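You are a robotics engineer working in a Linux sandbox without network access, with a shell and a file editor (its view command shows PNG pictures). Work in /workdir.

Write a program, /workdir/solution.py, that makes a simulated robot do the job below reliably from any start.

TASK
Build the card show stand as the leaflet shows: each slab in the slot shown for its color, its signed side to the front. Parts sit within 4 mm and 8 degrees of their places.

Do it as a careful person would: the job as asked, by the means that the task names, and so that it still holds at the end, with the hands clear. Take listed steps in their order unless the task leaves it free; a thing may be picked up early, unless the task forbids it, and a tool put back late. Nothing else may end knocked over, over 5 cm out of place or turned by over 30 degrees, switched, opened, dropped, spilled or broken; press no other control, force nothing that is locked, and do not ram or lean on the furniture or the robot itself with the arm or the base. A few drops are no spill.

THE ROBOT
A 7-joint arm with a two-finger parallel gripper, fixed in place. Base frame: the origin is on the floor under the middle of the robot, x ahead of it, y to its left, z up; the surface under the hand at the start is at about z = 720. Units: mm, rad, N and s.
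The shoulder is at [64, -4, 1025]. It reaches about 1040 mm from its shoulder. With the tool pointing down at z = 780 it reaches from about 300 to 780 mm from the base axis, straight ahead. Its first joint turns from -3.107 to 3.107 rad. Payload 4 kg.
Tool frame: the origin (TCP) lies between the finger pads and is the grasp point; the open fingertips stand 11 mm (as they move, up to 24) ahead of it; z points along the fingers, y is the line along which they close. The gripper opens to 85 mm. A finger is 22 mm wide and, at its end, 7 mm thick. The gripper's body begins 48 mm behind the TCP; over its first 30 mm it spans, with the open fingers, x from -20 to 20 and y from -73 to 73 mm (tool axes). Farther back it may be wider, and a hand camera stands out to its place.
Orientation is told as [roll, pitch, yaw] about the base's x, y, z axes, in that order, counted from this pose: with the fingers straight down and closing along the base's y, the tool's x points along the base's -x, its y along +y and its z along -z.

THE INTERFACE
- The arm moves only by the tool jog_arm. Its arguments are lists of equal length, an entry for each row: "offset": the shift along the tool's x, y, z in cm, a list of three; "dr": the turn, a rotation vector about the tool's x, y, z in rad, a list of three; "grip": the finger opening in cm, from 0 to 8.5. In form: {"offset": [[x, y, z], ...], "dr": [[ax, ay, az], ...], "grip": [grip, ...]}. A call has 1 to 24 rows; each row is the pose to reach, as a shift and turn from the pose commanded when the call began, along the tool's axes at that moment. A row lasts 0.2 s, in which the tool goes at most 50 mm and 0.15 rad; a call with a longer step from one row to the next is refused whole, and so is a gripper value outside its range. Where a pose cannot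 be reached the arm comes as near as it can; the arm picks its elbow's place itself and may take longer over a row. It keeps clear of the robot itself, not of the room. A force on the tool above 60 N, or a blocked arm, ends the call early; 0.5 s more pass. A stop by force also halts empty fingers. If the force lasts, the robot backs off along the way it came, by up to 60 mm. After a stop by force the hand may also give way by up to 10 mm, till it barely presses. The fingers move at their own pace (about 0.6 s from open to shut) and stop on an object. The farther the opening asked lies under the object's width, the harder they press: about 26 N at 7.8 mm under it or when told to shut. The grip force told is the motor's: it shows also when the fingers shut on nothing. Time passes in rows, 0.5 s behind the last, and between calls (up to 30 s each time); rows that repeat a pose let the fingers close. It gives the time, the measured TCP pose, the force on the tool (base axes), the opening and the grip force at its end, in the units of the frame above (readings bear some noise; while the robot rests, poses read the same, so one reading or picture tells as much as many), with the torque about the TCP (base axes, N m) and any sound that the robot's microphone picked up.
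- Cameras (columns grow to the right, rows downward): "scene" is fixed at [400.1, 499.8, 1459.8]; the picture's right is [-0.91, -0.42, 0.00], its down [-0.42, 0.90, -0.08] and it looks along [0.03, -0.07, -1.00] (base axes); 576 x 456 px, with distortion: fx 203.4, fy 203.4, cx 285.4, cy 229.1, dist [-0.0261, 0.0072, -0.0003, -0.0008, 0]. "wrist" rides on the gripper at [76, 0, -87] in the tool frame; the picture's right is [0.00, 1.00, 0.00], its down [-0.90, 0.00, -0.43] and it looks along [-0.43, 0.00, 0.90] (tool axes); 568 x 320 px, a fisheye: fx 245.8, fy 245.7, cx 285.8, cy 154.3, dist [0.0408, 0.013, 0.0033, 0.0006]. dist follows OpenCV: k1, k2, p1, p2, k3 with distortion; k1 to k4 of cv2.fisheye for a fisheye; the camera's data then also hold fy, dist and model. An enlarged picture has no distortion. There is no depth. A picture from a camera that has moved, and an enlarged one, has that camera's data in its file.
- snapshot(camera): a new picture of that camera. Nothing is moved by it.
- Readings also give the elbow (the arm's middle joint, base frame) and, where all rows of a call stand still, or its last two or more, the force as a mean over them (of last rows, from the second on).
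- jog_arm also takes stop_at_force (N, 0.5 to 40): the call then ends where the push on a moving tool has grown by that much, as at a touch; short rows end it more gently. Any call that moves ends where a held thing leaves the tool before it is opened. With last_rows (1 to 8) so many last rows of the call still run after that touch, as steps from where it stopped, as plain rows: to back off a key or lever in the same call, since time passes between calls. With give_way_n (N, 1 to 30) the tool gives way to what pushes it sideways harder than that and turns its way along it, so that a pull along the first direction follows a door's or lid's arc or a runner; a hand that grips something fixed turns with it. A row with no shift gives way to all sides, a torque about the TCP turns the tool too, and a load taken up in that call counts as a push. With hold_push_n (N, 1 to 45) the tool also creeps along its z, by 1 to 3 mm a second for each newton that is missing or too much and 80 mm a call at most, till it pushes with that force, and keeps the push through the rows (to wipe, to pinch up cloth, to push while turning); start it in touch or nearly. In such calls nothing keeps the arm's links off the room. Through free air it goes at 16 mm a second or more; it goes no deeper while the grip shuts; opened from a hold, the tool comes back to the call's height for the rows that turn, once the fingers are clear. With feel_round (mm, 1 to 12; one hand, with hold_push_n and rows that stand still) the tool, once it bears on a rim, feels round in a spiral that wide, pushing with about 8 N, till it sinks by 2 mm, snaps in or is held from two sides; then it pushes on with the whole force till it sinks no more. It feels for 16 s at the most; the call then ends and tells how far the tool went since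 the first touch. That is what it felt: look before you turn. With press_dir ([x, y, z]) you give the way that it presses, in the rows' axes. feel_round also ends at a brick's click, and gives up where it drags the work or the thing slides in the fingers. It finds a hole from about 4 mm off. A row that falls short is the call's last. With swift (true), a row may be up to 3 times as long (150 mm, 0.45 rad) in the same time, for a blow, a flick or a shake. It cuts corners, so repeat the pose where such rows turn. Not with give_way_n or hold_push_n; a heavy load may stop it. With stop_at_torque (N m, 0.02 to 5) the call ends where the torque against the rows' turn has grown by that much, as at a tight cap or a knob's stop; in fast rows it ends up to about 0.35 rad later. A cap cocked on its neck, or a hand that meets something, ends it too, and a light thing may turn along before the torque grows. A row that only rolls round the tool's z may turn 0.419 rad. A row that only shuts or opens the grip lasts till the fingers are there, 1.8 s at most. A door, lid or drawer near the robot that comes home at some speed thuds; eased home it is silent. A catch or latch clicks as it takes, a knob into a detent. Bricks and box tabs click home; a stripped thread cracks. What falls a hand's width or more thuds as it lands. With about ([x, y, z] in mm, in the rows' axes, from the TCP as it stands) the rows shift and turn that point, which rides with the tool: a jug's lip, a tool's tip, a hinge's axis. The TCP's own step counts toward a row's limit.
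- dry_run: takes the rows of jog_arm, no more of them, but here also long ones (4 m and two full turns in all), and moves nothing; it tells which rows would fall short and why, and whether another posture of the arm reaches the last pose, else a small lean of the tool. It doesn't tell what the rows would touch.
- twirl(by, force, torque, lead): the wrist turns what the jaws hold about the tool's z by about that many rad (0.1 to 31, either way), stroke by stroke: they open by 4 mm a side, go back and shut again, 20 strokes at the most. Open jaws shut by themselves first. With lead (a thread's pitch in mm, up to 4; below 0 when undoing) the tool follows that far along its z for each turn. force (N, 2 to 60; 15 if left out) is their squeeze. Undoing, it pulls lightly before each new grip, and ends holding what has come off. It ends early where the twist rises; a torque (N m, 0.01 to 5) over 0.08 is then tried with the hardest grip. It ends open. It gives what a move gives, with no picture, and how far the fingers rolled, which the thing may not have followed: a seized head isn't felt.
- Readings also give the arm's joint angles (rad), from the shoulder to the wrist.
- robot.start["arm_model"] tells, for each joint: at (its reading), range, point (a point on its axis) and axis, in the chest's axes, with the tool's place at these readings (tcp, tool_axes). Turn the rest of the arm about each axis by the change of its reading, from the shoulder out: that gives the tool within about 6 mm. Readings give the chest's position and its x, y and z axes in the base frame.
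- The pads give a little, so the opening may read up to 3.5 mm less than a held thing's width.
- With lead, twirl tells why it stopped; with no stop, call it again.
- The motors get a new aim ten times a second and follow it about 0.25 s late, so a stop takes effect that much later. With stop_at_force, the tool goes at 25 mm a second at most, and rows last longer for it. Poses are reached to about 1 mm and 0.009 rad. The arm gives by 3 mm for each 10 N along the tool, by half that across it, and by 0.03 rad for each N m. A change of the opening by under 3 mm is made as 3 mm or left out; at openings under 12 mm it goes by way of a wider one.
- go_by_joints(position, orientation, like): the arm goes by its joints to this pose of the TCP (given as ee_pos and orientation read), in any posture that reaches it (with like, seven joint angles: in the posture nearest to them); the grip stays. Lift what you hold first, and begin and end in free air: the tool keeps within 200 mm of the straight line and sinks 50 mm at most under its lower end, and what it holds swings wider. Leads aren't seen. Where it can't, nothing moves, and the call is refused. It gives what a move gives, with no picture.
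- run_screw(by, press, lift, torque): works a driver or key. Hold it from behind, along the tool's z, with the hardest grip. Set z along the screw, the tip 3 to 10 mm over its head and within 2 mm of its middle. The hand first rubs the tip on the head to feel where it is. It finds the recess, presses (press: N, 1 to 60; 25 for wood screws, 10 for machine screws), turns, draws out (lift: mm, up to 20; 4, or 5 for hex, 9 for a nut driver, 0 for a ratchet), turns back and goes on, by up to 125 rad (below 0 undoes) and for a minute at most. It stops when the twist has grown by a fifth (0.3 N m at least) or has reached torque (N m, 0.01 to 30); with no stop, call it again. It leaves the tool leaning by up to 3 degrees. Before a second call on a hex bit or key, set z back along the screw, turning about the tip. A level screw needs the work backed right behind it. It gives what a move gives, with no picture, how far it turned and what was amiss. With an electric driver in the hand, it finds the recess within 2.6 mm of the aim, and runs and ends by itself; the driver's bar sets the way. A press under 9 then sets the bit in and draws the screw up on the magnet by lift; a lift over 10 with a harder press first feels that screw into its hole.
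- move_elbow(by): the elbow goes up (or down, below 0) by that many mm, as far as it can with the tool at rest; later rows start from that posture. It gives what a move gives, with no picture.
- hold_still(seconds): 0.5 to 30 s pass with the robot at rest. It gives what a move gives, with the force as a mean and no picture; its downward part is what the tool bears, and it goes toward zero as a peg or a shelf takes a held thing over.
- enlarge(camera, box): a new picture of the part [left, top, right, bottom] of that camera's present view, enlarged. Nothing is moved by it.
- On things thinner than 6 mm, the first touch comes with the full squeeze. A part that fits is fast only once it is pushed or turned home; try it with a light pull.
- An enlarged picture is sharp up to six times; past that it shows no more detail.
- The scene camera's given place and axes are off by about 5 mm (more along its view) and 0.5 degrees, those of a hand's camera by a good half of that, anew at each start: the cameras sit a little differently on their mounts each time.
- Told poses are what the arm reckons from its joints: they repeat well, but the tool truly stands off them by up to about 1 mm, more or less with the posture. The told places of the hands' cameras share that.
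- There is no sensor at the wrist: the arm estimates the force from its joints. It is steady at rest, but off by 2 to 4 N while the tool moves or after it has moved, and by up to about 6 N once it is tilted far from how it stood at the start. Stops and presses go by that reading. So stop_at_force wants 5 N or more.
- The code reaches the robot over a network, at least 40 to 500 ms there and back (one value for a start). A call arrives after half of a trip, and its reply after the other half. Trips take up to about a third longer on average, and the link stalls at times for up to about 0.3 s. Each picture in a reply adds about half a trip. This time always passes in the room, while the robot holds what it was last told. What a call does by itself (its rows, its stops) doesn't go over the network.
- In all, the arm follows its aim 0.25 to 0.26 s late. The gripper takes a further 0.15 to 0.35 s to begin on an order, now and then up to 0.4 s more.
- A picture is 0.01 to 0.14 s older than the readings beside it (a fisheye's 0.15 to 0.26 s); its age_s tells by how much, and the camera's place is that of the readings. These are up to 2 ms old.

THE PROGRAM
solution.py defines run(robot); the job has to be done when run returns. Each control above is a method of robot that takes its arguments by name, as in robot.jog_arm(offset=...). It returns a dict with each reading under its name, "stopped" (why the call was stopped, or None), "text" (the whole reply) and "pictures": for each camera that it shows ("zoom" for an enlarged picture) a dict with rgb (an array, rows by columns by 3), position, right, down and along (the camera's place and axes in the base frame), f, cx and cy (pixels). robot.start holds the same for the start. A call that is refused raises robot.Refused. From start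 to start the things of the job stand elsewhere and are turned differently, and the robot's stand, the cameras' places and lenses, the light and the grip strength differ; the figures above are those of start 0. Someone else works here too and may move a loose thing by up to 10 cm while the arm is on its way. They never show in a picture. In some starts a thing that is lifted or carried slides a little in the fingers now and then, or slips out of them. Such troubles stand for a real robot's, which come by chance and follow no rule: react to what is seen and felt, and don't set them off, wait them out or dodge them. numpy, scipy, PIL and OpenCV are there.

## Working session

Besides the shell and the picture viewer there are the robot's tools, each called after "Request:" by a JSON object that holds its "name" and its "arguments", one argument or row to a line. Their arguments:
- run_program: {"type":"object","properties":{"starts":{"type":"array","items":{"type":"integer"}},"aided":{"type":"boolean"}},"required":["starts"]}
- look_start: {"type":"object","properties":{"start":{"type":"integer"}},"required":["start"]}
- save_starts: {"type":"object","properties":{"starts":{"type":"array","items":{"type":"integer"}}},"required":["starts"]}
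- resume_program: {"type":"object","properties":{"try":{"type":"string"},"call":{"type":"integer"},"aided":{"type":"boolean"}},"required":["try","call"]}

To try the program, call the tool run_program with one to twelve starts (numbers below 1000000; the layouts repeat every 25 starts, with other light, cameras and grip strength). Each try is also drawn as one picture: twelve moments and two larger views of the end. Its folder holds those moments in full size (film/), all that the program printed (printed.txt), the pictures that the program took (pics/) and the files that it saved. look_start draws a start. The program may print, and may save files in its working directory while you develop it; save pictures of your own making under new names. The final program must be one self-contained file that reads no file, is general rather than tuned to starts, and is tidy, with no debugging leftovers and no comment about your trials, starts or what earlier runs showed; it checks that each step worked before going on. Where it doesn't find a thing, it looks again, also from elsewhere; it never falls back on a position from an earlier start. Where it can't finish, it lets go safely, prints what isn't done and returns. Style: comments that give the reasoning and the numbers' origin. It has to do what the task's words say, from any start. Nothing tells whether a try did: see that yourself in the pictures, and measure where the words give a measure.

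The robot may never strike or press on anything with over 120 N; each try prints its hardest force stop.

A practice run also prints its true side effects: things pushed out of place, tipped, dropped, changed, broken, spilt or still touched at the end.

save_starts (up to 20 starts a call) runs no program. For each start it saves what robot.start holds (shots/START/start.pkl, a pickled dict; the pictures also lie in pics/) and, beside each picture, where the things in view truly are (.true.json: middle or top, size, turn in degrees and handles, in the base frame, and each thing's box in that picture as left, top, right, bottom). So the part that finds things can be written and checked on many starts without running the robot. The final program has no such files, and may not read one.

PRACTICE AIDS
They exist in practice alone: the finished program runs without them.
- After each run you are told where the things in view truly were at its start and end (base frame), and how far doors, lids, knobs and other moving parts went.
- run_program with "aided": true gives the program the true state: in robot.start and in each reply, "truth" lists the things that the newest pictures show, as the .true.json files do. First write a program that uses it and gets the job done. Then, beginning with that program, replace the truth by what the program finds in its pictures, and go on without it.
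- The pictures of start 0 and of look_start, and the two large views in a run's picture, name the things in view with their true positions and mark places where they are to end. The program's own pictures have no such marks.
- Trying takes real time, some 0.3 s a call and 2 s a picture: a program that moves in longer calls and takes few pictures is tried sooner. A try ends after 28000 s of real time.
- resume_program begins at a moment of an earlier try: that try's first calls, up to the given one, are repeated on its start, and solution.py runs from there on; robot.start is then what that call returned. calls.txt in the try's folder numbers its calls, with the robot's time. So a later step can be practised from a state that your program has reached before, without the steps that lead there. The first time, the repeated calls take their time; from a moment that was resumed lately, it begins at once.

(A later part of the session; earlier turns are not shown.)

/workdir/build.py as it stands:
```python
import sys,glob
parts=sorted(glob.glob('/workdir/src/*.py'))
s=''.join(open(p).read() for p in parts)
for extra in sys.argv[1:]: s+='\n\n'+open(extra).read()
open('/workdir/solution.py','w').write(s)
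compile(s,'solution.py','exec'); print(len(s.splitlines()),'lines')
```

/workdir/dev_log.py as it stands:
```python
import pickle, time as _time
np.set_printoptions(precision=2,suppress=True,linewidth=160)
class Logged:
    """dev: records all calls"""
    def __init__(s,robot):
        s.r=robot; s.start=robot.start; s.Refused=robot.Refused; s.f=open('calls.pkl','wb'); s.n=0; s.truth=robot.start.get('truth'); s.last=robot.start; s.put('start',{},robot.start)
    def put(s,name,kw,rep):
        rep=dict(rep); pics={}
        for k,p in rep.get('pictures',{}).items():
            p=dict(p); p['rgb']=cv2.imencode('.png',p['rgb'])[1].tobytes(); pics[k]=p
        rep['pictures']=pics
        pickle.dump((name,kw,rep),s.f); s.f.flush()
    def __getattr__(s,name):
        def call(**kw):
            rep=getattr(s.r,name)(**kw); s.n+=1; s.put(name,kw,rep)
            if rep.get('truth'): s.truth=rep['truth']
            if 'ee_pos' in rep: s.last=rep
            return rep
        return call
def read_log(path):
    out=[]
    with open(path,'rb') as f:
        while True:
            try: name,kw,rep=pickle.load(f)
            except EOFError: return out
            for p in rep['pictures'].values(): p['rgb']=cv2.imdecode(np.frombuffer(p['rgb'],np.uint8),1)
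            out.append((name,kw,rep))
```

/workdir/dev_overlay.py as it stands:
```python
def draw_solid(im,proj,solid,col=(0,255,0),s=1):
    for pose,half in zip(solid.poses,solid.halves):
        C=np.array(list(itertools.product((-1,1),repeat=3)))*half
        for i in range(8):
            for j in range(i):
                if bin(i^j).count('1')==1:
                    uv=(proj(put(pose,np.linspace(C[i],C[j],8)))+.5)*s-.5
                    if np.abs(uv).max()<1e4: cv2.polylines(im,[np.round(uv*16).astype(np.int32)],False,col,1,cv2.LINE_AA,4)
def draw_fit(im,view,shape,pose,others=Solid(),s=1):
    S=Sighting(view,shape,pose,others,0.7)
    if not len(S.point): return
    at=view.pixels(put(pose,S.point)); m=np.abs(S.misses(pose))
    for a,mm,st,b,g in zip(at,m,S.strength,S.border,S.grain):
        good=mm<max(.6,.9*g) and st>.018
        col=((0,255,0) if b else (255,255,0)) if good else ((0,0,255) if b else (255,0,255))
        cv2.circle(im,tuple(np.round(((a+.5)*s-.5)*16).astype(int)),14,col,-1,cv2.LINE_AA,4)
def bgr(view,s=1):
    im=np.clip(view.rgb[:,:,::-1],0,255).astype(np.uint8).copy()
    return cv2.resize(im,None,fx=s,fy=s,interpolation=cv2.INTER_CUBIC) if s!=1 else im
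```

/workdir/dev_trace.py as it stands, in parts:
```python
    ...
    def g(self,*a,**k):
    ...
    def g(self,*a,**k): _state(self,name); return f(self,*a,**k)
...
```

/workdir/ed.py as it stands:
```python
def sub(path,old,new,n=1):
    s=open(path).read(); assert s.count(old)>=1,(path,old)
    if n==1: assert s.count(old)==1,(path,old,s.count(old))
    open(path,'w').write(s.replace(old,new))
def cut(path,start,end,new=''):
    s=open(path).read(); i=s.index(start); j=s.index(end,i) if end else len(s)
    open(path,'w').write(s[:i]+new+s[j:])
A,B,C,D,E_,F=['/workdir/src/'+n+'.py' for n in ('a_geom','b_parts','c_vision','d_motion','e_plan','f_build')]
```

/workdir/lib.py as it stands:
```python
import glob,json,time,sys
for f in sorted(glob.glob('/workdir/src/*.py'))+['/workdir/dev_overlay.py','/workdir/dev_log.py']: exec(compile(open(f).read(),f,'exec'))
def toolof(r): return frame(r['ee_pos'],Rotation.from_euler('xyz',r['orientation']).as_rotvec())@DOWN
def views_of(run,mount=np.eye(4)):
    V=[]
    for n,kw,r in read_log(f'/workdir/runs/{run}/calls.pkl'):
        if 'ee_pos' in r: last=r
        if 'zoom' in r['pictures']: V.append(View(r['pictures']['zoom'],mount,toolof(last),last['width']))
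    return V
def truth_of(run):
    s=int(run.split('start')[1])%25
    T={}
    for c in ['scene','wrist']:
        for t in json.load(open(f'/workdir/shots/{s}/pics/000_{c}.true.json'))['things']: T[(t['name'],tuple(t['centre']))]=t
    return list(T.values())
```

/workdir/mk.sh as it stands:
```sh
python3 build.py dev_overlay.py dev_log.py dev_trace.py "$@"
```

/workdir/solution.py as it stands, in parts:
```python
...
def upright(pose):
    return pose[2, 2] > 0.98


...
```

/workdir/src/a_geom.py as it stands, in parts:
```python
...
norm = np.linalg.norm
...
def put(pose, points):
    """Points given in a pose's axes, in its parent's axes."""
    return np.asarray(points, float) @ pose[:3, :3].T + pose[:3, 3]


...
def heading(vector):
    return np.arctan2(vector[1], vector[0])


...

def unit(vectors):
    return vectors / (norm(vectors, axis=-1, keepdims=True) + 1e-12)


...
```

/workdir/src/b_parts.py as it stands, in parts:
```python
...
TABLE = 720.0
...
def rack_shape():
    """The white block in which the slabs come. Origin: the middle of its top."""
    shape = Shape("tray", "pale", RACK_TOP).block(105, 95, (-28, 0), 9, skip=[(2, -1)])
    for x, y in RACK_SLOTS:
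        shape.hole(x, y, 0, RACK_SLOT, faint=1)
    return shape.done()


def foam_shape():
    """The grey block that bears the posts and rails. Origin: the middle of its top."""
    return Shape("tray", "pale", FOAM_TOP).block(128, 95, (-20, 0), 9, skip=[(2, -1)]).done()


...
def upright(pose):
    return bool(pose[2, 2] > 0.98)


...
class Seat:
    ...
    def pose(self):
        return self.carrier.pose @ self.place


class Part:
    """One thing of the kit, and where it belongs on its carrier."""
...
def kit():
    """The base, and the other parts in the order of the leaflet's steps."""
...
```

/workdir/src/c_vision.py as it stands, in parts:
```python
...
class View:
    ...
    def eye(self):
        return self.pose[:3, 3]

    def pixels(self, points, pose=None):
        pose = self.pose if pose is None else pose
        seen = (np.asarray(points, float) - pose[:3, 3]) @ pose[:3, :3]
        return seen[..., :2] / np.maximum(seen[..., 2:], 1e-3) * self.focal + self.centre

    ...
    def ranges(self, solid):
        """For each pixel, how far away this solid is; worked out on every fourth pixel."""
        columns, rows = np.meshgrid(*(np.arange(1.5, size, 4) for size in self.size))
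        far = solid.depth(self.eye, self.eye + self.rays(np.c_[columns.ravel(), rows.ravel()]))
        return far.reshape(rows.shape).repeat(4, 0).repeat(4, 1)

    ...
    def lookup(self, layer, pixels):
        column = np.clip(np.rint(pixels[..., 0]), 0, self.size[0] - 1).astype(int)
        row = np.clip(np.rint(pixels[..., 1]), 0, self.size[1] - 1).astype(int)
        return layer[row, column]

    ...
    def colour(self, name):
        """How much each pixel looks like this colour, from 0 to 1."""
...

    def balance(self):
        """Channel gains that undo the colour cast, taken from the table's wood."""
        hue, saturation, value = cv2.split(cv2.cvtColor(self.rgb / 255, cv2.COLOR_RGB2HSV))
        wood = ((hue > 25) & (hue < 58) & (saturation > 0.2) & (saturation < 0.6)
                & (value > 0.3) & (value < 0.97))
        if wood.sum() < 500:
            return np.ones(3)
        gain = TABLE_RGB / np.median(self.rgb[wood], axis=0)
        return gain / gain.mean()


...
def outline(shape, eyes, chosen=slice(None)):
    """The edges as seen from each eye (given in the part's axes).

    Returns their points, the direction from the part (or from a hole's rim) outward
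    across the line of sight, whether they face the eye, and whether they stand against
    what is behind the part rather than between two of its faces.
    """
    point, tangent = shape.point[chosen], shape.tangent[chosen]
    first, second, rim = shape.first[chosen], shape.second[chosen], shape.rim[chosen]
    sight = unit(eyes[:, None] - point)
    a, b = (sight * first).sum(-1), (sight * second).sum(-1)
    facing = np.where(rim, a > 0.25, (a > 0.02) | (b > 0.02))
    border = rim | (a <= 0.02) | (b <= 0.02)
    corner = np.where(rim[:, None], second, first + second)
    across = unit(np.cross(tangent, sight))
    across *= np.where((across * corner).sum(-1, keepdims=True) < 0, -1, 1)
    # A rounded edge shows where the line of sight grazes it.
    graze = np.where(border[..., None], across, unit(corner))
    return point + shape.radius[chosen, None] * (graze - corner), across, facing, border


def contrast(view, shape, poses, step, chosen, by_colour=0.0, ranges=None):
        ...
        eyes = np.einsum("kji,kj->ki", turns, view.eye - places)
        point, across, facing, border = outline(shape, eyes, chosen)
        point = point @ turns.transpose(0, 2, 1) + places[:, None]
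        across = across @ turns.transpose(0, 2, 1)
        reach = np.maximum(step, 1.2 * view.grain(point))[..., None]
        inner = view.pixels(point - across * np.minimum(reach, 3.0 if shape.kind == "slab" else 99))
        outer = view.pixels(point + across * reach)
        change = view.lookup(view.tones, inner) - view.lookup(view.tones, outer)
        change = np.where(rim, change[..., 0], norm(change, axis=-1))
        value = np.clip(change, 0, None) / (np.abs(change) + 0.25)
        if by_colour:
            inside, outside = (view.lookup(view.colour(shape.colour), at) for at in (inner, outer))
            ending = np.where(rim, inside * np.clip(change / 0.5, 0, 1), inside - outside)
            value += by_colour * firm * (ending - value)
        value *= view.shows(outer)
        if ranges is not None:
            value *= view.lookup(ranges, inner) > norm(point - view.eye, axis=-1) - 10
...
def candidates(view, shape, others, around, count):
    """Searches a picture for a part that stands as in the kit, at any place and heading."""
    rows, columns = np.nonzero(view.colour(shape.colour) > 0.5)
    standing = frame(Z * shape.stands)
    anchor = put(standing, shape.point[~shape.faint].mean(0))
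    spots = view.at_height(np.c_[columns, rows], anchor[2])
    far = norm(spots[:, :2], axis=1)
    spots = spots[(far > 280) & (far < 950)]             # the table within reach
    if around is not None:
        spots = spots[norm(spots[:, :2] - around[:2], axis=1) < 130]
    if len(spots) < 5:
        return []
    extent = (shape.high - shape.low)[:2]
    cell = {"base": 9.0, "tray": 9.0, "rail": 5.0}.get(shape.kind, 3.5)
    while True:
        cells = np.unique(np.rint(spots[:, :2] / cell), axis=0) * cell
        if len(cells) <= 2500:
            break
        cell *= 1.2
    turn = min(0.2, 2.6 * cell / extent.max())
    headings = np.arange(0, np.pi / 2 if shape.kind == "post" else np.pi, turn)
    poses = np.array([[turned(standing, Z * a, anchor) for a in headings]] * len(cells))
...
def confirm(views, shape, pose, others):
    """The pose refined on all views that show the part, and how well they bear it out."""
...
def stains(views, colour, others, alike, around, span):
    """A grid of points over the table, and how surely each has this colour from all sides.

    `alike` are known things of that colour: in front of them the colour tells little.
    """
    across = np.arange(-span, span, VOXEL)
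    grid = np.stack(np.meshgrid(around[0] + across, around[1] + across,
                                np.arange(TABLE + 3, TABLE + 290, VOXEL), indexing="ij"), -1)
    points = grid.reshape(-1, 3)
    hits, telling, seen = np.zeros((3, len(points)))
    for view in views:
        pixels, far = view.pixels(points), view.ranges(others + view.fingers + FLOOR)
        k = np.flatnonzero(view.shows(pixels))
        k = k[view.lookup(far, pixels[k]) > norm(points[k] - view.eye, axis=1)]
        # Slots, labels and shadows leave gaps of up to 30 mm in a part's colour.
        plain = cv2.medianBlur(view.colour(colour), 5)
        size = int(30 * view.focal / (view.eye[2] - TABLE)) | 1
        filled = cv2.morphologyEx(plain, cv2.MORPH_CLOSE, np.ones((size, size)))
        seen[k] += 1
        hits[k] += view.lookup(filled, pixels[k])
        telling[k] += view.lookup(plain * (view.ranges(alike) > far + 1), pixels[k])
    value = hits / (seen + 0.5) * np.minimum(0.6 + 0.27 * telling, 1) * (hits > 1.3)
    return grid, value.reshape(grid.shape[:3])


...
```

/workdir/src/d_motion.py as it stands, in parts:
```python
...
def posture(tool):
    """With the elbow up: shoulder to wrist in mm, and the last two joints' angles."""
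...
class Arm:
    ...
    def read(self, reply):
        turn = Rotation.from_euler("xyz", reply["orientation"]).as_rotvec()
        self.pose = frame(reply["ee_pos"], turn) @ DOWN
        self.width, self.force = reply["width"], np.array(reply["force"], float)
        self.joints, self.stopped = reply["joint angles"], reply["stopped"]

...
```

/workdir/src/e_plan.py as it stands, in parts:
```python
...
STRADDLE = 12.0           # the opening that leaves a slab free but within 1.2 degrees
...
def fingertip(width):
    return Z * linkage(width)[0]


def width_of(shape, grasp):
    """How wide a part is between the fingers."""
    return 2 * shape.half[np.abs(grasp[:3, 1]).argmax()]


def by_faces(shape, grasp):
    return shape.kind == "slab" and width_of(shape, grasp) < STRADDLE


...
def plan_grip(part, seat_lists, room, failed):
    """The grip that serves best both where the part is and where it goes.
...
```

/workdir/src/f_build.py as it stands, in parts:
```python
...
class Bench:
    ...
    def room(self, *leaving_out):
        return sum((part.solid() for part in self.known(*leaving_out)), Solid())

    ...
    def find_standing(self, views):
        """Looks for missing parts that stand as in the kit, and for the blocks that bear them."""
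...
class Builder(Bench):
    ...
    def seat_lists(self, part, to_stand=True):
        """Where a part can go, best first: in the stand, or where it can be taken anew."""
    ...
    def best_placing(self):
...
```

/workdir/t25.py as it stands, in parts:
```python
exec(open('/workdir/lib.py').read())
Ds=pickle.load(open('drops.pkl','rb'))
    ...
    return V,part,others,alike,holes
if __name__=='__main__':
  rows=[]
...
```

Request:
{"name": "run_program", "arguments": {
  "starts": [1,0],
  "aided": true
}}

```text
start 1: the program ran to its end; ended at 98 s after 29 calls; force stops 0; side effects: none; picture: runs/017_start1/film.png
truly, at the start (base frame, mm): display base middle [390.0, 351.0, 732.0], turned 118.0 degrees; short post middle [199.0, 616.0, 766.0], turned -44.0 degrees; short post middle [155.0, 657.0, 766.0], turned -44.0 degrees; slotted rail middle [85.0, 540.0, 751.0], turned -44.0 degrees; tall post middle [242.0, 574.0, 799.0], turned -44.0 degrees; tall post middle [112.0, 699.0, 799.0], turned -44.0 degrees; slotted rail middle [132.0, 590.0, 751.0], turned -44.0 degrees; autograph slab middle [591.0, 55.0, 794.0], turned -43.0 degrees; autograph slab middle [559.0, 173.0, 794.0], turned 137.0 degrees; autograph slab middle [546.0, 7.0, 794.0], turned 137.0 degrees; autograph slab middle [635.0, 102.0, 794.0], turned -43.0 degrees; autograph slab middle [471.0, 78.0, 794.0], turned -43.0 degrees; autograph slab middle [515.0, 126.0, 794.0], turned -43.0 degrees; sorting block middle [553.0, 90.0, 734.0], turned -43.0 degrees; red price sign middle [806.0, -255.0, 737.0], turned -45.0 degrees; blue t-shirt middle [908.0, 30.0, 752.0], its own corners (two of the hem, then the upper outer ends) [[855.0, -29.0, 721.0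], [900.0, 28.0, 721.0], [1012.0, -5.0, 721.0], [815.0, 46.0, 721.0]], the middle of its top edge [983.0, 73.0, 725.0], 21% lying open
truly, at the end (base frame, mm): display base middle [390.0, 351.0, 732.0], turned 118.0 degrees; short post middle [199.0, 616.0, 766.0], turned -44.0 degrees; short post middle [155.0, 657.0, 766.0], turned -44.0 degrees; slotted rail middle [85.0, 540.0, 751.0], turned -44.0 degrees; tall post middle [242.0, 574.0, 799.0], turned -44.0 degrees; tall post middle [112.0, 699.0, 799.0], turned -44.0 degrees; slotted rail middle [132.0, 590.0, 751.0], turned -44.0 degrees; autograph slab middle [591.0, 55.0, 794.0], turned -43.0 degrees; autograph slab middle [559.0, 173.0, 794.0], turned 137.0 degrees; autograph slab middle [546.0, 7.0, 794.0], turned 137.0 degrees; autograph slab middle [635.0, 102.0, 794.0], turned -43.0 degrees; autograph slab middle [471.0, 78.0, 794.0], turned -43.0 degrees; autograph slab middle [515.0, 126.0, 794.0], turned -43.0 degrees; sorting block middle [553.0, 90.0, 734.0], turned -43.0 degrees
   97 #29 Traceback (most recent call last):
  File "solution.py", line 2332, in run
    try: _run(_robot)
         ~~~~^^^^^^^^
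  File "solution.py", line 2182, in run
    missing = builder.build()
  File "solution.py", line 2166, in build
    return self.work()
           ~~~~~~~~~^^
  File "solution.py", line 2146, in work
    self.pick(self.next_part())
    ~~~~~~~~~^^^^^^^^^^^^^^^^^^
  File "solution.py", line 2270, in g
    try: r=f(self,*a,**k)
           ~^^^^^^^^^^^^^
  File "solution.py", line 2290, in g
    def g(self,*a,**k): _state(self,name); return f(self,*a,**k)
                                                  ~^^^^^^^^^^^^^
  File "solution.py", line 1922, in pick
    grip = plan_grip(part, self.seat_lists(part), self.room(part), self.failed)
  File "solution.py", line 2319, in plan_grip
    t=_time.process_time(); g=_plan_grip(part,*a)
                              ~~~~~~~~~~^^^^^^^^^
  File "solution.py", line 1467, in plan_grip
    shifts, gap = way_out(part, room)
                  ~~~~~~~^^^^^^^^^^^^
  File "solution.py", line 1445, in way_out
    lifts = [[way * LIFT_OUT] for way in [pose[:3, 2]] * upright(pose) + [Z]]
                                         ~~~~~~~~~~~~~~^~~~~~~~~~~~~~~
TypeError: can't multiply sequence by non-int of type 'numpy.bool'

   97 #29 done, real 218 s, cpu 62 s

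start 0: the program ran to its end; ended at 83 s after 27 calls; force stops 0; side effects: none; picture: runs/017_start0/film.png
truly, at the start (base frame, mm): display base middle [441.0, 252.0, 732.0], turned -41.0 degrees; short post middle [263.0, 536.0, 766.0], turned -52.0 degrees; short post middle [226.0, 583.0, 766.0], turned -52.0 degrees; slotted rail middle [139.0, 478.0, 751.0], turned -52.0 degrees; tall post middle [299.0, 488.0, 799.0], turned -52.0 degrees; tall post middle [189.0, 631.0, 799.0], turned -52.0 degrees; slotted rail middle [193.0, 520.0, 751.0], turned -52.0 degrees; autograph slab middle [635.0, -11.0, 794.0], turned -56.0 degrees; autograph slab middle [631.0, 111.0, 794.0], turned 124.0 degrees; autograph slab middle [581.0, -47.0, 794.0], turned 124.0 degrees; autograph slab middle [689.0, 25.0, 794.0], turned -56.0 degrees; autograph slab middle [523.0, 39.0, 794.0], turned -56.0 degrees; autograph slab middle [577.0, 75.0, 794.0], turned -56.0 degrees; foam block middle [192.0, 519.0, 730.0], turned -52.0 degrees
truly, at the end (base frame, mm): display base middle [441.0, 252.0, 732.0], turned -41.0 degrees; short post middle [263.0, 536.0, 766.0], turned -52.0 degrees; short post middle [226.0, 583.0, 766.0], turned -52.0 degrees; slotted rail middle [139.0, 478.0, 751.0], turned -52.0 degrees; tall post middle [299.0, 488.0, 799.0], turned -52.0 degrees; tall post middle [189.0, 631.0, 799.0], turned -52.0 degrees; slotted rail middle [193.0, 520.0, 751.0], turned -52.0 degrees; autograph slab middle [635.0, -11.0, 794.0], turned -56.0 degrees; autograph slab middle [631.0, 111.0, 794.0], turned 124.0 degrees; autograph slab middle [581.0, -47.0, 794.0], turned 124.0 degrees; autograph slab middle [689.0, 25.0, 794.0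], turned -56.0 degrees; autograph slab middle [523.0, 39.0, 794.0], turned -56.0 degrees; autograph slab middle [577.0, 75.0, 794.0], turned -56.0 degrees; sorting block middle [606.0, 32.0, 734.0], turned -56.0 degrees
   83 #27 Traceback (most recent call last):
  File "solution.py", line 2332, in run
    try: _run(_robot)
         ~~~~^^^^^^^^
  File "solution.py", line 2182, in run
    missing = builder.build()
  File "solution.py", line 2166, in build
    return self.work()
           ~~~~~~~~~^^
  File "solution.py", line 2146, in work
    self.pick(self.next_part())
    ~~~~~~~~~^^^^^^^^^^^^^^^^^^
  File "solution.py", line 2270, in g
    try: r=f(self,*a,**k)
           ~^^^^^^^^^^^^^
  File "solution.py", line 2290, in g
    def g(self,*a,**k): _state(self,name); return f(self,*a,**k)
                                                  ~^^^^^^^^^^^^^
  File "solution.py", line 1922, in pick
    grip = plan_grip(part, self.seat_lists(part), self.room(part), self.failed)
  File "solution.py", line 2319, in plan_grip
    t=_time.process_time(); g=_plan_grip(part,*a)
                              ~~~~~~~~~~^^^^^^^^^
  File "solution.py", line 1467, in plan_grip
    shifts, gap = way_out(part, room)
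                  ~~~~~~~^^^^^^^^^^^^
  File "solution.py", line 1445, in way_out
    lifts = [[way * LIFT_OUT] for way in [pose[:3, 2]] * upright(pose) + [Z]]
                                         ~~~~~~~~~~~~~~^~~~~~~~~~~~~~~
TypeError: can't multiply sequence by non-int of type 'numpy.bool'

   83 #27 done, real 185 s, cpu 62 s
```

```bash
cd /workdir && cat runs/017_start1/trace.txt | head -20; cat runs/017_start0/trace.txt | head -20; ls runs/017_start0
python3 - <<'E'
from ed import *
sub(B,"    return pose[2, 2] > 0.98","    return bool(pose[2, 2] > 0.98)")
E
cat > t27.py <<'E'
exec(open('/workdir/lib.py').read())
class FakeArm: pass
def load(path):
    st=pickle.load(open(path,'rb'))
    b=Builder.__new__(Builder); b.base,b.parts=kit(); b.rack,b.foam=Part('rack',rack_shape()),Part('foam',foam_shape())
    b.held=None;b.grasp=st['grasp'];b.failed=[];b.setbacks=0;b.arm=FakeArm()
    for p in [b.base,b.rack,b.foam]+b.parts:
        p.pose,p.built=st['poses'][p.name]
        if p.name==st['held']: b.held=p
    return b,st
if __name__=='__main__':
  for path in sys.argv[1:]:
    b,st=load(path); print(path)
    for part in b.parts:
        if part.built: continue
        t=time.process_time()
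        try: g=plan_grip(part,b.seat_lists(part),b.room(part),[])
        except Trouble as e: print(part.name,e); part.pose=part.seat.pose(); part.built=True; continue
        t1=time.process_time(); b.held,b.grasp=part,g.grasp
        pl=b.best_placing(); t2=time.process_time()
        print('%-18s open %.0f tip %s z %s | %s roll %.2f/%.2f q %s cpu %.1f %.1f'%(part.name,g.opening,np.round(put(g.grasp,fingertip(width_of(part.shape,g.grasp)))),g.grasp[:3,2],pl.seat is part.seat,pl.roll,pl.last_roll,np.array(posture(pl.pose(0)@g.grasp)),t1-t,t2-t1))
        b.held=None; part.pose=part.seat.pose(); part.built=True
E
python3 t27.py runs/017_start0/state_027_pick.pkl runs/017_start1/state_029_pick.pkl
```

```text
   58 #26 calibrate [ 75.2  -1.3 -87.8] base [389.94 351.14 743.99] 118.4 bwa:1.00 cpu 2
   58 #26 check_parts lost: rack, foam, left tall post, right tall post, top rail, left short post, right short post, middle rail, orange slab, purple slab, green slab, blue slab, red slab, yellow slab  cpu 0
   58 #26 find_standing lost: foam  cpu 56
   97 #29 survey rat:553,90,734/137/0 fot:None lep:242,574,799/49/0 rip:112,698,799/46/0 tor:85,540,751/136/0 lep:199,616,767/47/0 rip:154,661,766/49/0 mir:132,589,751/136/0 ors:471,78,794/-43/0 pus:515,126,794/-44/0 grs:546,7,794/137/0 bls:635,102,794/-43/0 res:591,55,794/-43/0 yes:559,173,794/137/0  cpu 61
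   97 #29 Traceback (most recent call last):
  File "solution.py", line 2332, in run
    try: _run(_robot)
         ~~~~^^^^^^^^
  File "solution.py", line 2182, in run
    missing = builder.build()
  File "solution.py", line 2166, in build
    return self.work()
           ~~~~~~~~~^^
  File "solution.py", line 2146, in work
    self.pick(self.next_part())
    ~~~~~~~~~^^^^^^^^^^^^^^^^^^
  File "solution.py", line 2270, in g
    try: r=f(self,*a,**k)
           ~^^^^^^^^^^^^^
  File "solution.py", line 2290, in g
   46 #24 calibrate [ 75.   -0.7 -88.7] base [440.36 252.11 743.58] -41.0 bwa:1.00 cpu 2
   46 #24 check_parts lost: rack, foam, left tall post, right tall post, top rail, left short post, right short post, middle rail, orange slab, purple slab, green slab, blue slab, red slab, yellow slab  cpu 0
   46 #24 find_standing lost: foam  cpu 56
   83 #27 survey rat:605,33,734/124/0 fot:None lep:298,488,798/42/0 rip:189,631,799/39/0 tor:138,478,750/128/0 lep:262,536,766/38/0 rip:225,583,766/39/0 mir:192,520,751/128/0 ors:522,39,794/-56/0 pus:574,79,794/-56/0 grs:581,-47,794/123/0 bls:689,26,794/-56/0 res:634,-11,794/-56/0 yes:630,112,794/124/0  cpu 61
   83 #27 Traceback (most recent call last):
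  File "solution.py", line 2332, in run
    try: _run(_robot)
         ~~~~^^^^^^^^
  File "solution.py", line 2182, in run
    missing = builder.build()
  File "solution.py", line 2166, in build
    return self.work()
           ~~~~~~~~~^^
  File "solution.py", line 2146, in work
    self.pick(self.next_part())
    ~~~~~~~~~^^^^^^^^^^^^^^^^^^
  File "solution.py", line 2270, in g
    try: r=f(self,*a,**k)
           ~^^^^^^^^^^^^^
  File "solution.py", line 2290, in g
calls.pkl
calls.txt
film
film.png
ov_024_calibrate.jpg
ov_027_read_labels.jpg
pics
printed.txt
solution.py
state_000_survey.pkl
state_027_pick.pkl
trace.txt
runs/017_start0/state_027_pick.pkl
left tall post     open 40 tip [ 0.  0. 79.] z [ 0.  0. -1.] | True roll 0.00/0.00 q [519.29   0.91  -1.53] cpu 0.5 0.1
right tall post    open 40 tip [ 0.  0. 79.] z [ 0.  0. -1.] | True roll 0.00/0.00 q [565.38   1.01   1.99] cpu 0.4 0.1
top rail           open 50 tip [0. 0. 4.] z [ 0.  0. -1.] | True roll 0.00/0.00 q [546.1    1.05   1.81] cpu 1.2 0.1
left short post    open 40 tip [-0. -5. 15.] z [-0.   -0.39 -0.92] | True roll 0.00/0.00 q [320.28   0.11  -0.15] cpu 9.1 0.1
right short post   open 40 tip [ 2.  0. 14.] z [ 0.2   0.   -0.98] | True roll 0.00/0.00 q [444.28   0.45  -2.4 ] cpu 4.9 0.1
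middle rail        open 50 tip [0. 0. 4.] z [ 0.  0. -1.] | True roll 0.20/0.00 q [409.33   0.46  -1.14] cpu 11.9 0.1Traceback (most recent call last):
  File "/workdir/t27.py", line 17, in <module>
    try: g=plan_grip(part,b.seat_lists(part),b.room(part),[])
           ~~~~~~~~~^^^^^^^^^^^^^^^^^^^^^^^^^^^^^^^^^^^^^^^^^
  File "/workdir/src/e_plan.py", line 299, in plan_grip
    grip = cheapest(choices(some, seats))[1]
           ~~~~~~~~^^^^^^^^^^^^^^^^^^^^^^
  File "/workdir/src/e_plan.py", line 65, in cheapest
    for rough, work_out in sorted(options, key=lambda option: option[0]):
                           ~~~~~~^^^^^^^^^^^^^^^^^^^^^^^^^^^^^^^^^^^^^^^
  File "/workdir/src/e_plan.py", line 291, in choices
    options = list(placings(part, seats, grasp, room)) if cost < np.inf else []
              ~~~~^^^^^^^^^^^^^^^^^^^^^^^^^^^^^^^^^^^^
  File "/workdir/src/e_plan.py", line 191, in placings
    "slab": [0, 0.04, -0.04, 0.06, 0.08, -0.08, 0.11] * by_faces(shape, grasp)}[shape.kind]
            ~~~~~~~~~~~~~~~~~~~~~~~~~~~~~~~~~~~~~~~~~~^~~~~~~~~~~~~~~~~~~~~~~~
TypeError: can't multiply sequence by non-int of type 'numpy.bool'
```

```bash
cd /workdir && python3 - <<'E'
from ed import *
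sub(E_,'''    return shape.kind == "slab" and width_of(shape, grasp) < STRADDLE''','''    return shape.kind == "slab" and bool(width_of(shape, grasp) < STRADDLE)''')
E
python3 t27.py runs/017_start0/state_027_pick.pkl runs/017_start1/state_029_pick.pkl; grep -E "pick|carry" runs/014_start0/trace.txt runs/014_start0/printed.txt | cut -c1-200 | head -30
```

```text
runs/017_start0/state_027_pick.pkl
left tall post     open 40 tip [ 0.  0. 79.] z [ 0.  0. -1.] | True roll 0.00/0.00 q [519.29   0.91  -1.53] cpu 0.4 0.0
right tall post    open 40 tip [ 0.  0. 79.] z [ 0.  0. -1.] | True roll 0.00/0.00 q [565.38   1.01   1.99] cpu 0.3 0.0
top rail           open 50 tip [0. 0. 4.] z [ 0.  0. -1.] | True roll 0.00/0.00 q [546.1    1.05   1.81] cpu 0.8 0.0
left short post    open 40 tip [-0. -5. 15.] z [-0.   -0.39 -0.92] | True roll 0.00/0.00 q [320.28   0.11  -0.15] cpu 6.3 0.0
right short post   open 40 tip [ 2.  0. 14.] z [ 0.2   0.   -0.98] | True roll 0.00/0.00 q [444.28   0.45  -2.4 ] cpu 4.2 0.0
middle rail        open 50 tip [0. 0. 4.] z [ 0.  0. -1.] | True roll 0.20/0.00 q [409.33   0.46  -1.14] cpu 9.2 0.1
orange slab        open 26 tip [  0.   0. 100.] z [ 0.  0. -1.] | True roll 0.00/0.00 q [581.04   1.31   1.72] cpu 0.5 0.0
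purple slab        open 26 tip [  0.   0. 100.] z [ 0.  0. -1.] | True roll 0.00/0.00 q [599.13   1.34   1.89] cpu 0.4 0.0
green slab         open 26 tip [  0.   0. 100.] z [ 0.  0. -1.] | True roll 0.11/0.09 q [457.23   0.87   1.78] cpu 8.5 0.1
blue slab          open 26 tip [  0.   0. 100.] z [ 0.  0. -1.] | True roll 0.11/0.09 q [480.01   0.91   2.  ] cpu 11.1 0.2
red slab           open 26 tip [  0.   0. 100.] z [ 0.  0. -1.] | True roll 0.11/0.17 q [374.41   0.57   1.83] cpu 16.0 0.2
yellow slab        open 26 tip [  0.   0. 100.] z [ 0.  0. -1.] | True roll 0.11/0.17 q [401.91   0.62   2.09] cpu 14.2 0.2
runs/017_start1/state_029_pick.pkl
left tall post     open 40 tip [ 0.  0. 79.] z [ 0.  0. -1.] | True roll 0.00/0.00 q [427.26   0.74  -0.12] cpu 0.3 0.0
right tall post    open 40 tip [ 1.  0. 79.] z [ 0.1  0.  -1. ] | True roll 0.00/0.00 q [478.87   0.78  -2.  ] cpu 0.3 0.1
top rail           open 50 tip [0. 0. 4.] z [ 0.  0. -1.] | True roll 0.00/0.00 q [466.21   0.91  -1.94] cpu 1.0 0.1
left short post    open 40 tip [-0. -2. 14.] z [-0.   -0.2  -0.98] | True roll 0.00/0.00 q [528.11   0.99  -0.08] cpu 3.0 0.1
right short post   open 40 tip [ 2.  0. 14.] z [ 0.2   0.   -0.98] | True roll 0.00/0.00 q [584.33   1.11  -0.4 ] cpu 2.5 0.1
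middle rail        open 50 tip [0. 0. 4.] z [ 0.  0. -1.] | True roll 0.20/0.00 q [557.46   1.13   1.32] cpu 14.7 0.2
orange slab        open 26 tip [  0.   0. 100.] z [ 0.  0. -1.] | True roll 0.00/0.00 q [503.9    1.2   -1.84] cpu 0.9 0.1
purple slab        open 26 tip [  0.   0. 100.] z [ 0.  0. -1.] | True roll 0.00/0.00 q [529.75   1.23  -2.03] cpu 0.8 0.1
green slab         open 26 tip [  0.   0. 100.] z [ 0.  0. -1.] | True roll 0.11/0.09 q [561.08   1.25  -1.77] cpu 13.0 0.2
blue slab          open 26 tip [  0.   0. 100.] z [ 0.  0. -1.] | True roll 0.11/0.09 q [584.41   1.29  -1.93] cpu 11.7 0.2
red slab           open 26 tip [  0.   0. 100.] z [ 0.  0. -1.] | True roll 0.11/0.17 q [591.65   1.18  -1.75] cpu 14.0 0.2
yellow slab        open 26 tip [  0.   0. 100.] z [ 0.  0. -1.] | True roll 0.11/0.17 q [613.82   1.23  -1.89] cpu 14.8 0.2
runs/014_start0/printed.txt:  101 #37 pick w 20.0 tilt 0.00 z 110 q [566.08   1.03  -0.45] 
runs/014_start0/printed.txt:  107 #40 carry roll 0.00/0.00 depth 15.0 q [524.34   0.96  -1.53] 
runs/014_start0/printed.txt:  140 #59 pick w 20.0 tilt 0.00 z 110 q [664.52   1.3    2.44] 
runs/014_start0/printed.txt:  148 #63 carry roll 0.00/0.00 depth 15.0 q [569.32   1.05   1.99] 
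runs/014_start0/printed.txt:  178 #80 pick w 30.0 tilt 0.00 z 31 q [491.91   0.73  -2.33] 
runs/014_start0/printed.txt:  188 #84 carry roll 0.00/0.00 depth 18.0 q [550.62   1.08   1.81] 
runs/014_start0/printed.txt:  221 #103 pick w 20.0 tilt -0.40 z 44 q [522.6    0.72  -1.48] 
runs/014_start0/printed.txt:  229 #106 carry roll 0.00/0.00 depth 15.0 q [323.21   0.05  -0.5 ] 
runs/014_start0/printed.txt:  264 #124 pick w 20.0 tilt -0.20 z 45 q [563.21   0.76   2.32] 
runs/014_start0/printed.txt:  281 #129 carry roll 0.00/0.00 depth 15.0 q [447.46   0.49  -2.41] 
runs/014_start0/printed.txt:  314 #146 pick w 30.0 tilt -0.00 z 31 q [544.06   0.85  -2.23] 
runs/014_start0/printed.txt:  325 #150 carry roll 0.20/0.00 depth 5.2 q [411.46   0.49   2.01] 
runs/014_start0/printed.txt:  350 #167 pick w 6.5 tilt 0.00 z 132 q [494.67   0.92   2.07] 
runs/014_start0/printed.txt:  357 #170 carry roll 0.00/0.00 depth 15.0 q [591.64   1.37   1.73] 
runs/014_start0/printed.txt:  388 #189 pick w 6.5 tilt 0.00 z 132 q [546.06   1.01   2.02] 
runs/014_start0/printed.txt:  396 #192 carry roll 0.00/0.00 depth 15.0 q [609.97   1.41   1.89] 
runs/014_start0/printed.txt:  433 #212 pick w 6.5 tilt 0.00 z 141 q [551.45   1.04  -0.89] 
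runs/014_start0/printed.txt:  444 #216 carry roll 0.08/0.09 depth 14.9 q [481.81   1.     1.77] 
runs/014_start0/printed.txt:  477 #234 pick w 6.5 tilt -0.00 z 141 q [653.81   1.29   2.12] 
runs/014_start0/printed.txt:  486 #237 carry roll 0.08/0.09 depth 14.9 q [502.67   1.03   1.98] 
runs/014_start0/printed.txt:  519 #256 pick w 6.5 tilt -0.00 z 141 q [601.8    1.15   2.18] 
runs/014_start0/printed.txt:  529 #260 carry roll 0.08/0.09 depth 14.9 q [396.73   0.71   1.83] 
runs/014_start0/printed.txt:  575 #289 pick w 6.5 tilt -0.00 z 141 q [607.3    1.16   1.96] 
runs/014_start0/printed.txt:  586 #293 carry roll 0.08/0.09 depth 14.9 q [419.32   0.73  -1.12] grep: runs/014_start0/trace.txt: No such file or directory
```

```bash
cd /workdir && cat dev_overlay.py; cat > t28.py <<'E'
exec(open('/workdir/t27.py').read().split("if __name__")[0])
run=sys.argv[1]
b,st=load(sorted(glob.glob(f'runs/{run}/state_*_pick.pkl'))[0])
V=views_of(run,st['mount'])[:6]
for v in V: v.gain=st['gain']
cv2.imwrite('pics/m.png',np.vstack([np.hstack([cv2.resize(bgr(v),(320,320)) for v in V]),np.hstack([cv2.resize(cv2.cvtColor((v.colour('pale')*255).astype(np.uint8),cv2.COLOR_GRAY2BGR),(320,320)) for v in V])]))
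places=np.median([p.pose[:3,3] for p in b.parts[:6]],0)
for v in V:
    t=time.time()
    c=candidates(v,b.foam.shape,b.room(),places,3)
    print([(np.round(p[:3,3]),round(np.degrees(heading(p[:3,0]))),round(s,2),round(confirm(V,b.foam.shape,p,b.room())[1],2)) for p,s in c],time.time()-t)
E
python3 t28.py 017_start0
```

```text
def draw_solid(im,proj,solid,col=(0,255,0),s=1):
    for pose,half in zip(solid.poses,solid.halves):
        C=np.array(list(itertools.product((-1,1),repeat=3)))*half
        for i in range(8):
            for j in range(i):
                if bin(i^j).count('1')==1:
                    uv=(proj(put(pose,np.linspace(C[i],C[j],8)))+.5)*s-.5
                    if np.abs(uv).max()<1e4: cv2.polylines(im,[np.round(uv*16).astype(np.int32)],False,col,1,cv2.LINE_AA,4)
def draw_fit(im,view,shape,pose,others=Solid(),s=1):
    S=Sighting(view,shape,pose,others,0.7)
    if not len(S.point): return
    at=view.pixels(put(pose,S.point)); m=np.abs(S.misses(pose))
    for a,mm,st,b,g in zip(at,m,S.strength,S.border,S.grain):
        good=mm<max(.6,.9*g) and st>.018
        col=((0,255,0) if b else (255,255,0)) if good else ((0,0,255) if b else (255,0,255))
        cv2.circle(im,tuple(np.round(((a+.5)*s-.5)*16).astype(int)),14,col,-1,cv2.LINE_AA,4)
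def bgr(view,s=1):
    im=np.clip(view.rgb[:,:,::-1],0,255).astype(np.uint8).copy()
    return cv2.resize(im,None,fx=s,fy=s,interpolation=cv2.INTER_CUBIC) if s!=1 else im
[(array([233., 552., 740.]), 128, np.float64(0.51), np.float64(0.42)), (array([116., 615., 740.]), 128, np.float64(0.3), np.float64(0.2)), (array([159., 419., 740.]), 50, np.float64(0.18), np.float64(0.04))] 1.1892890930175781
[(array([116., 562., 740.]), 38, np.float64(0.63), np.float64(0.09)), (array([233., 551., 740.]), 127, np.float64(0.51), np.float64(0.42)), (array([142., 437., 740.]), 39, np.float64(0.23), np.float64(0.09))] 1.1179931163787842
[(array([270., 512., 740.]), 121, np.float64(0.29), np.float64(0.02))] 0.4678220748901367
[] 0.01909947395324707
[] 0.01794576644897461
[] 0.021548032760620117
```

View /workdir/pics/m.png

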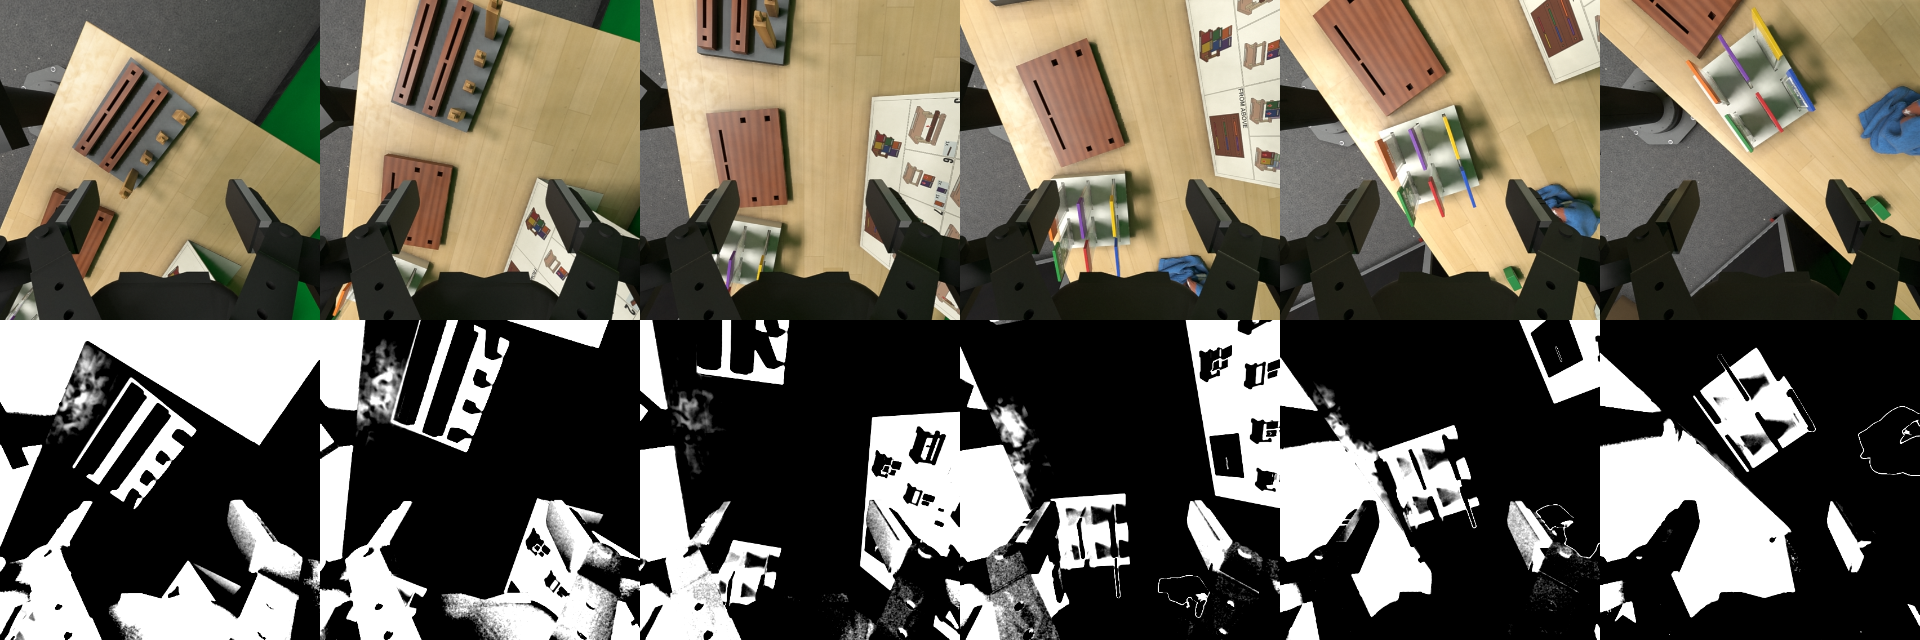

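```bash
cd /workdir && python3 - <<'E'
from ed import *
sub(C,'''    def balance(self):''','''    def filled(self, name, gap):
        """The same, with gaps of so many mm closed: slots, labels, shadows, things on top."""
        size = int(gap * self.focal / (self.eye[2] - TABLE)) | 1
        return cv2.morphologyEx(cv2.medianBlur(self.colour(name), 5), cv2.MORPH_CLOSE, np.ones((size, size)))

    def balance(self):''')
sub(C,'''    rows, columns = np.nonzero(view.colour(shape.colour) > 0.5)
''','''    large = shape.kind in ("base", "tray")
    rows, columns = np.nonzero((view.filled(shape.colour, 50) if large else view.colour(shape.colour)) > 0.5)
''')
sub(C,'''    cell = {"base": 9.0, "tray": 9.0, "rail": 5.0}.get(shape.kind, 3.5)''','''    cell = 9.0 if large else 5.0 if shape.kind == "rail" else 3.5''')
cut(C,'''        # Slots, labels and shadows leave gaps''','''    value = hits /''','''        seen[k] += 1
        hits[k] += view.lookup(view.filled(colour, 30), pixels[k])
        telling[k] += view.lookup(view.filled(colour, 0) * (view.ranges(alike) > far + 1), pixels[k])
''')
E
python3 t28.py 017_start0; python3 t28.py 017_start1; cat > t29.py <<'E'
exec(open('/workdir/t27.py').read().split("if __name__")[0])
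import cProfile,pstats
run=sys.argv[1]
b,st=load(sorted(glob.glob(f'runs/{run}/state_*_pick.pkl'))[0])
V=views_of(run,st['mount'])[:6]
for v in V: v.gain=st['gain']
for p in [b.rack,b.foam]+b.parts: p.pose=None
cProfile.run('b.find_standing(V)','prof')
pstats.Stats('prof').sort_stats('cumtime').print_stats(14)
for p in [b.rack,b.foam]+b.parts: print(p.name,None if p.pose is None else p.pose[:3,3])
E
python3 t29.py 017_start0 | cut -c1-150
```

```text
[(array([191., 519., 740.]), 128, np.float64(0.92), np.float64(0.79)), (array([264., 424., 740.]), 128, np.float64(0.44), np.float64(0.25)), (array([181., 660., 740.]), 104, np.float64(0.06), np.float64(0.01))] 1.4966108798980713
[(array([191., 519., 740.]), 128, np.float64(0.81), np.float64(0.79)), (array([198., 653., 740.]), 36, np.float64(0.27), np.float64(0.09)), (array([337., 498., 740.]), 8, np.float64(0.07), np.float64(0.01))] 1.071532964706421
[(array([250., 548., 740.]), 121, np.float64(0.53), np.float64(0.02)), (array([261., 405., 740.]), 51, np.float64(0.1), np.float64(0.01))] 0.6947088241577148
[] 0.021366357803344727
[] 0.01906895637512207
[] 0.020628690719604492
[] 0.04165005683898926
[] 0.03756999969482422
[] 0.04697418212890625
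[(array([251., 560., 740.]), 16, np.float64(0.66), np.float64(0.01))] 0.3052504062652588
[(array([122., 552., 740.]), 47, np.float64(0.62), np.float64(0.26)), (array([231., 615., 740.]), 46, np.float64(0.23), np.float64(0.1))] 0.6892211437225342
[(array([131., 588., 740.]), 136, np.float64(0.87), np.float64(0.77)), (array([245., 553., 740.]), 136, np.float64(0.22), np.float64(0.1)), (array([121., 720., 740.]), 46, np.float64(0.2), np.float64(0.09))] 1.4598183631896973
Sun Dec 27 16:51:36 2026    prof

         4653448 function calls (4652576 primitive calls) in 67.228 seconds

   Ordered by: cumulative time
   List reduced from 284 to 14 due to restriction <14>

   ncalls  tottime  percall  cumtime  percall filename:lineno(function)
        1    0.000    0.000   67.227   67.227 {built-in method builtins.exec}
        1    0.000    0.000   67.227   67.227 <string>:1(<module>)
        1    0.000    0.000   67.227   67.227 /workdir/src/f_build.py:184(find_standing)
       11    0.011    0.001   67.216    6.111 /workdir/src/c_vision.py:407(find)
       32    0.268    0.008   43.426    1.357 /workdir/src/c_vision.py:335(candidates)
      728    5.585    0.008   41.072    0.056 /workdir/src/c_vision.py:124(contrast)
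       84    0.014    0.000   22.838    0.272 /workdir/src/c_vision.py:390(confirm)
3226/2356    0.011    0.000   21.598    0.009 {built-in method builtins.max}
      378    0.007    0.000   21.589    0.057 /workdir/src/c_vision.py:369(<genexpr>)
      189    0.203    0.001   21.553    0.114 /workdir/src/c_vision.py:185(climb)
      357    0.066    0.000   21.140    0.059 /workdir/src/c_vision.py:296(fit)
     4245    6.147    0.001   18.661    0.004 /workdir/src/c_vision.py:103(outline)
     1627    1.052    0.001   15.338    0.009 /workdir/src/c_vision.py:213(__init__)
   143113   12.619    0.000   12.619    0.000 {method 'reduce' of 'numpy.ufunc' objects}


rack [605.16  32.6  748.04]
foam [191.2  519.08 739.67]
left tall post [298.38 488.13 739.33]
right tall post [188.6  630.61 739.79]
top rail [138.19 477.86 739.47]
left short post [261.94 535.55 739.39]
right short post [225.02 583.   739.95]
middle rail [192.08 519.54 739.7 ]
orange slab [522.41  39.28 726.08]
purple slab [573.61  79.02 725.63]
green slab [580.57 -46.91 726.23]
blue slab [688.67  25.96 725.54]
red slab [634.33 -10.64 725.64]
yellow slab [630.12 111.94 726.1 ]
```

```bash
cd /workdir && python3 - <<'E'
from ed import *
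sub(A,'''def unit(vectors):
    return vectors / (norm(vectors, axis=-1, keepdims=True) + 1e-12)
''','''def dot(a, b):
    """Along the last axis."""
    return np.einsum("...i,...i->...", a, b)


def unit(vectors):
    return vectors / (np.sqrt(dot(vectors, vectors))[..., None] + 1e-12)
''')
sub(C,"a, b = (sight * first).sum(-1), (sight * second).sum(-1)","a, b = dot(sight, first), dot(sight, second)")
sub(C,"across *= np.where((across * corner).sum(-1, keepdims=True) < 0, -1, 1)","across *= np.where(dot(across, corner) < 0, -1, 1)[..., None]")
sub(C,"change = np.where(rim, change[..., 0], norm(change, axis=-1))","change = np.where(rim, change[..., 0], np.sqrt(dot(change, change)))")
E
python3 t29.py 017_start0 | cut -c1-150 | head -24; sh mk.sh
```

```text
Sun Dec 27 16:52:49 2026    prof

         4717123 function calls (4716251 primitive calls) in 61.794 seconds

   Ordered by: cumulative time
   List reduced from 285 to 14 due to restriction <14>

   ncalls  tottime  percall  cumtime  percall filename:lineno(function)
        1    0.000    0.000   61.794   61.794 {built-in method builtins.exec}
        1    0.000    0.000   61.794   61.794 <string>:1(<module>)
        1    0.000    0.000   61.794   61.794 /workdir/src/f_build.py:184(find_standing)
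       11    0.011    0.001   61.784    5.617 /workdir/src/c_vision.py:407(find)
       32    0.280    0.009   38.039    1.189 /workdir/src/c_vision.py:335(candidates)
      728    5.795    0.008   35.660    0.049 /workdir/src/c_vision.py:124(contrast)
       84    0.014    0.000   22.778    0.271 /workdir/src/c_vision.py:390(confirm)
      357    0.066    0.000   21.161    0.059 /workdir/src/c_vision.py:296(fit)
3226/2356    0.010    0.000   18.342    0.008 {built-in method builtins.max}
      378    0.007    0.000   18.333    0.049 /workdir/src/c_vision.py:369(<genexpr>)
      189    0.202    0.001   18.297    0.097 /workdir/src/c_vision.py:185(climb)
     1627    1.058    0.001   15.294    0.009 /workdir/src/c_vision.py:213(__init__)
     4245    5.175    0.001   13.278    0.003 /workdir/src/c_vision.py:103(outline)
     4678    6.710    0.001    8.120    0.002 /workdir/src/c_vision.py:51(lookup)


2341 lines
```

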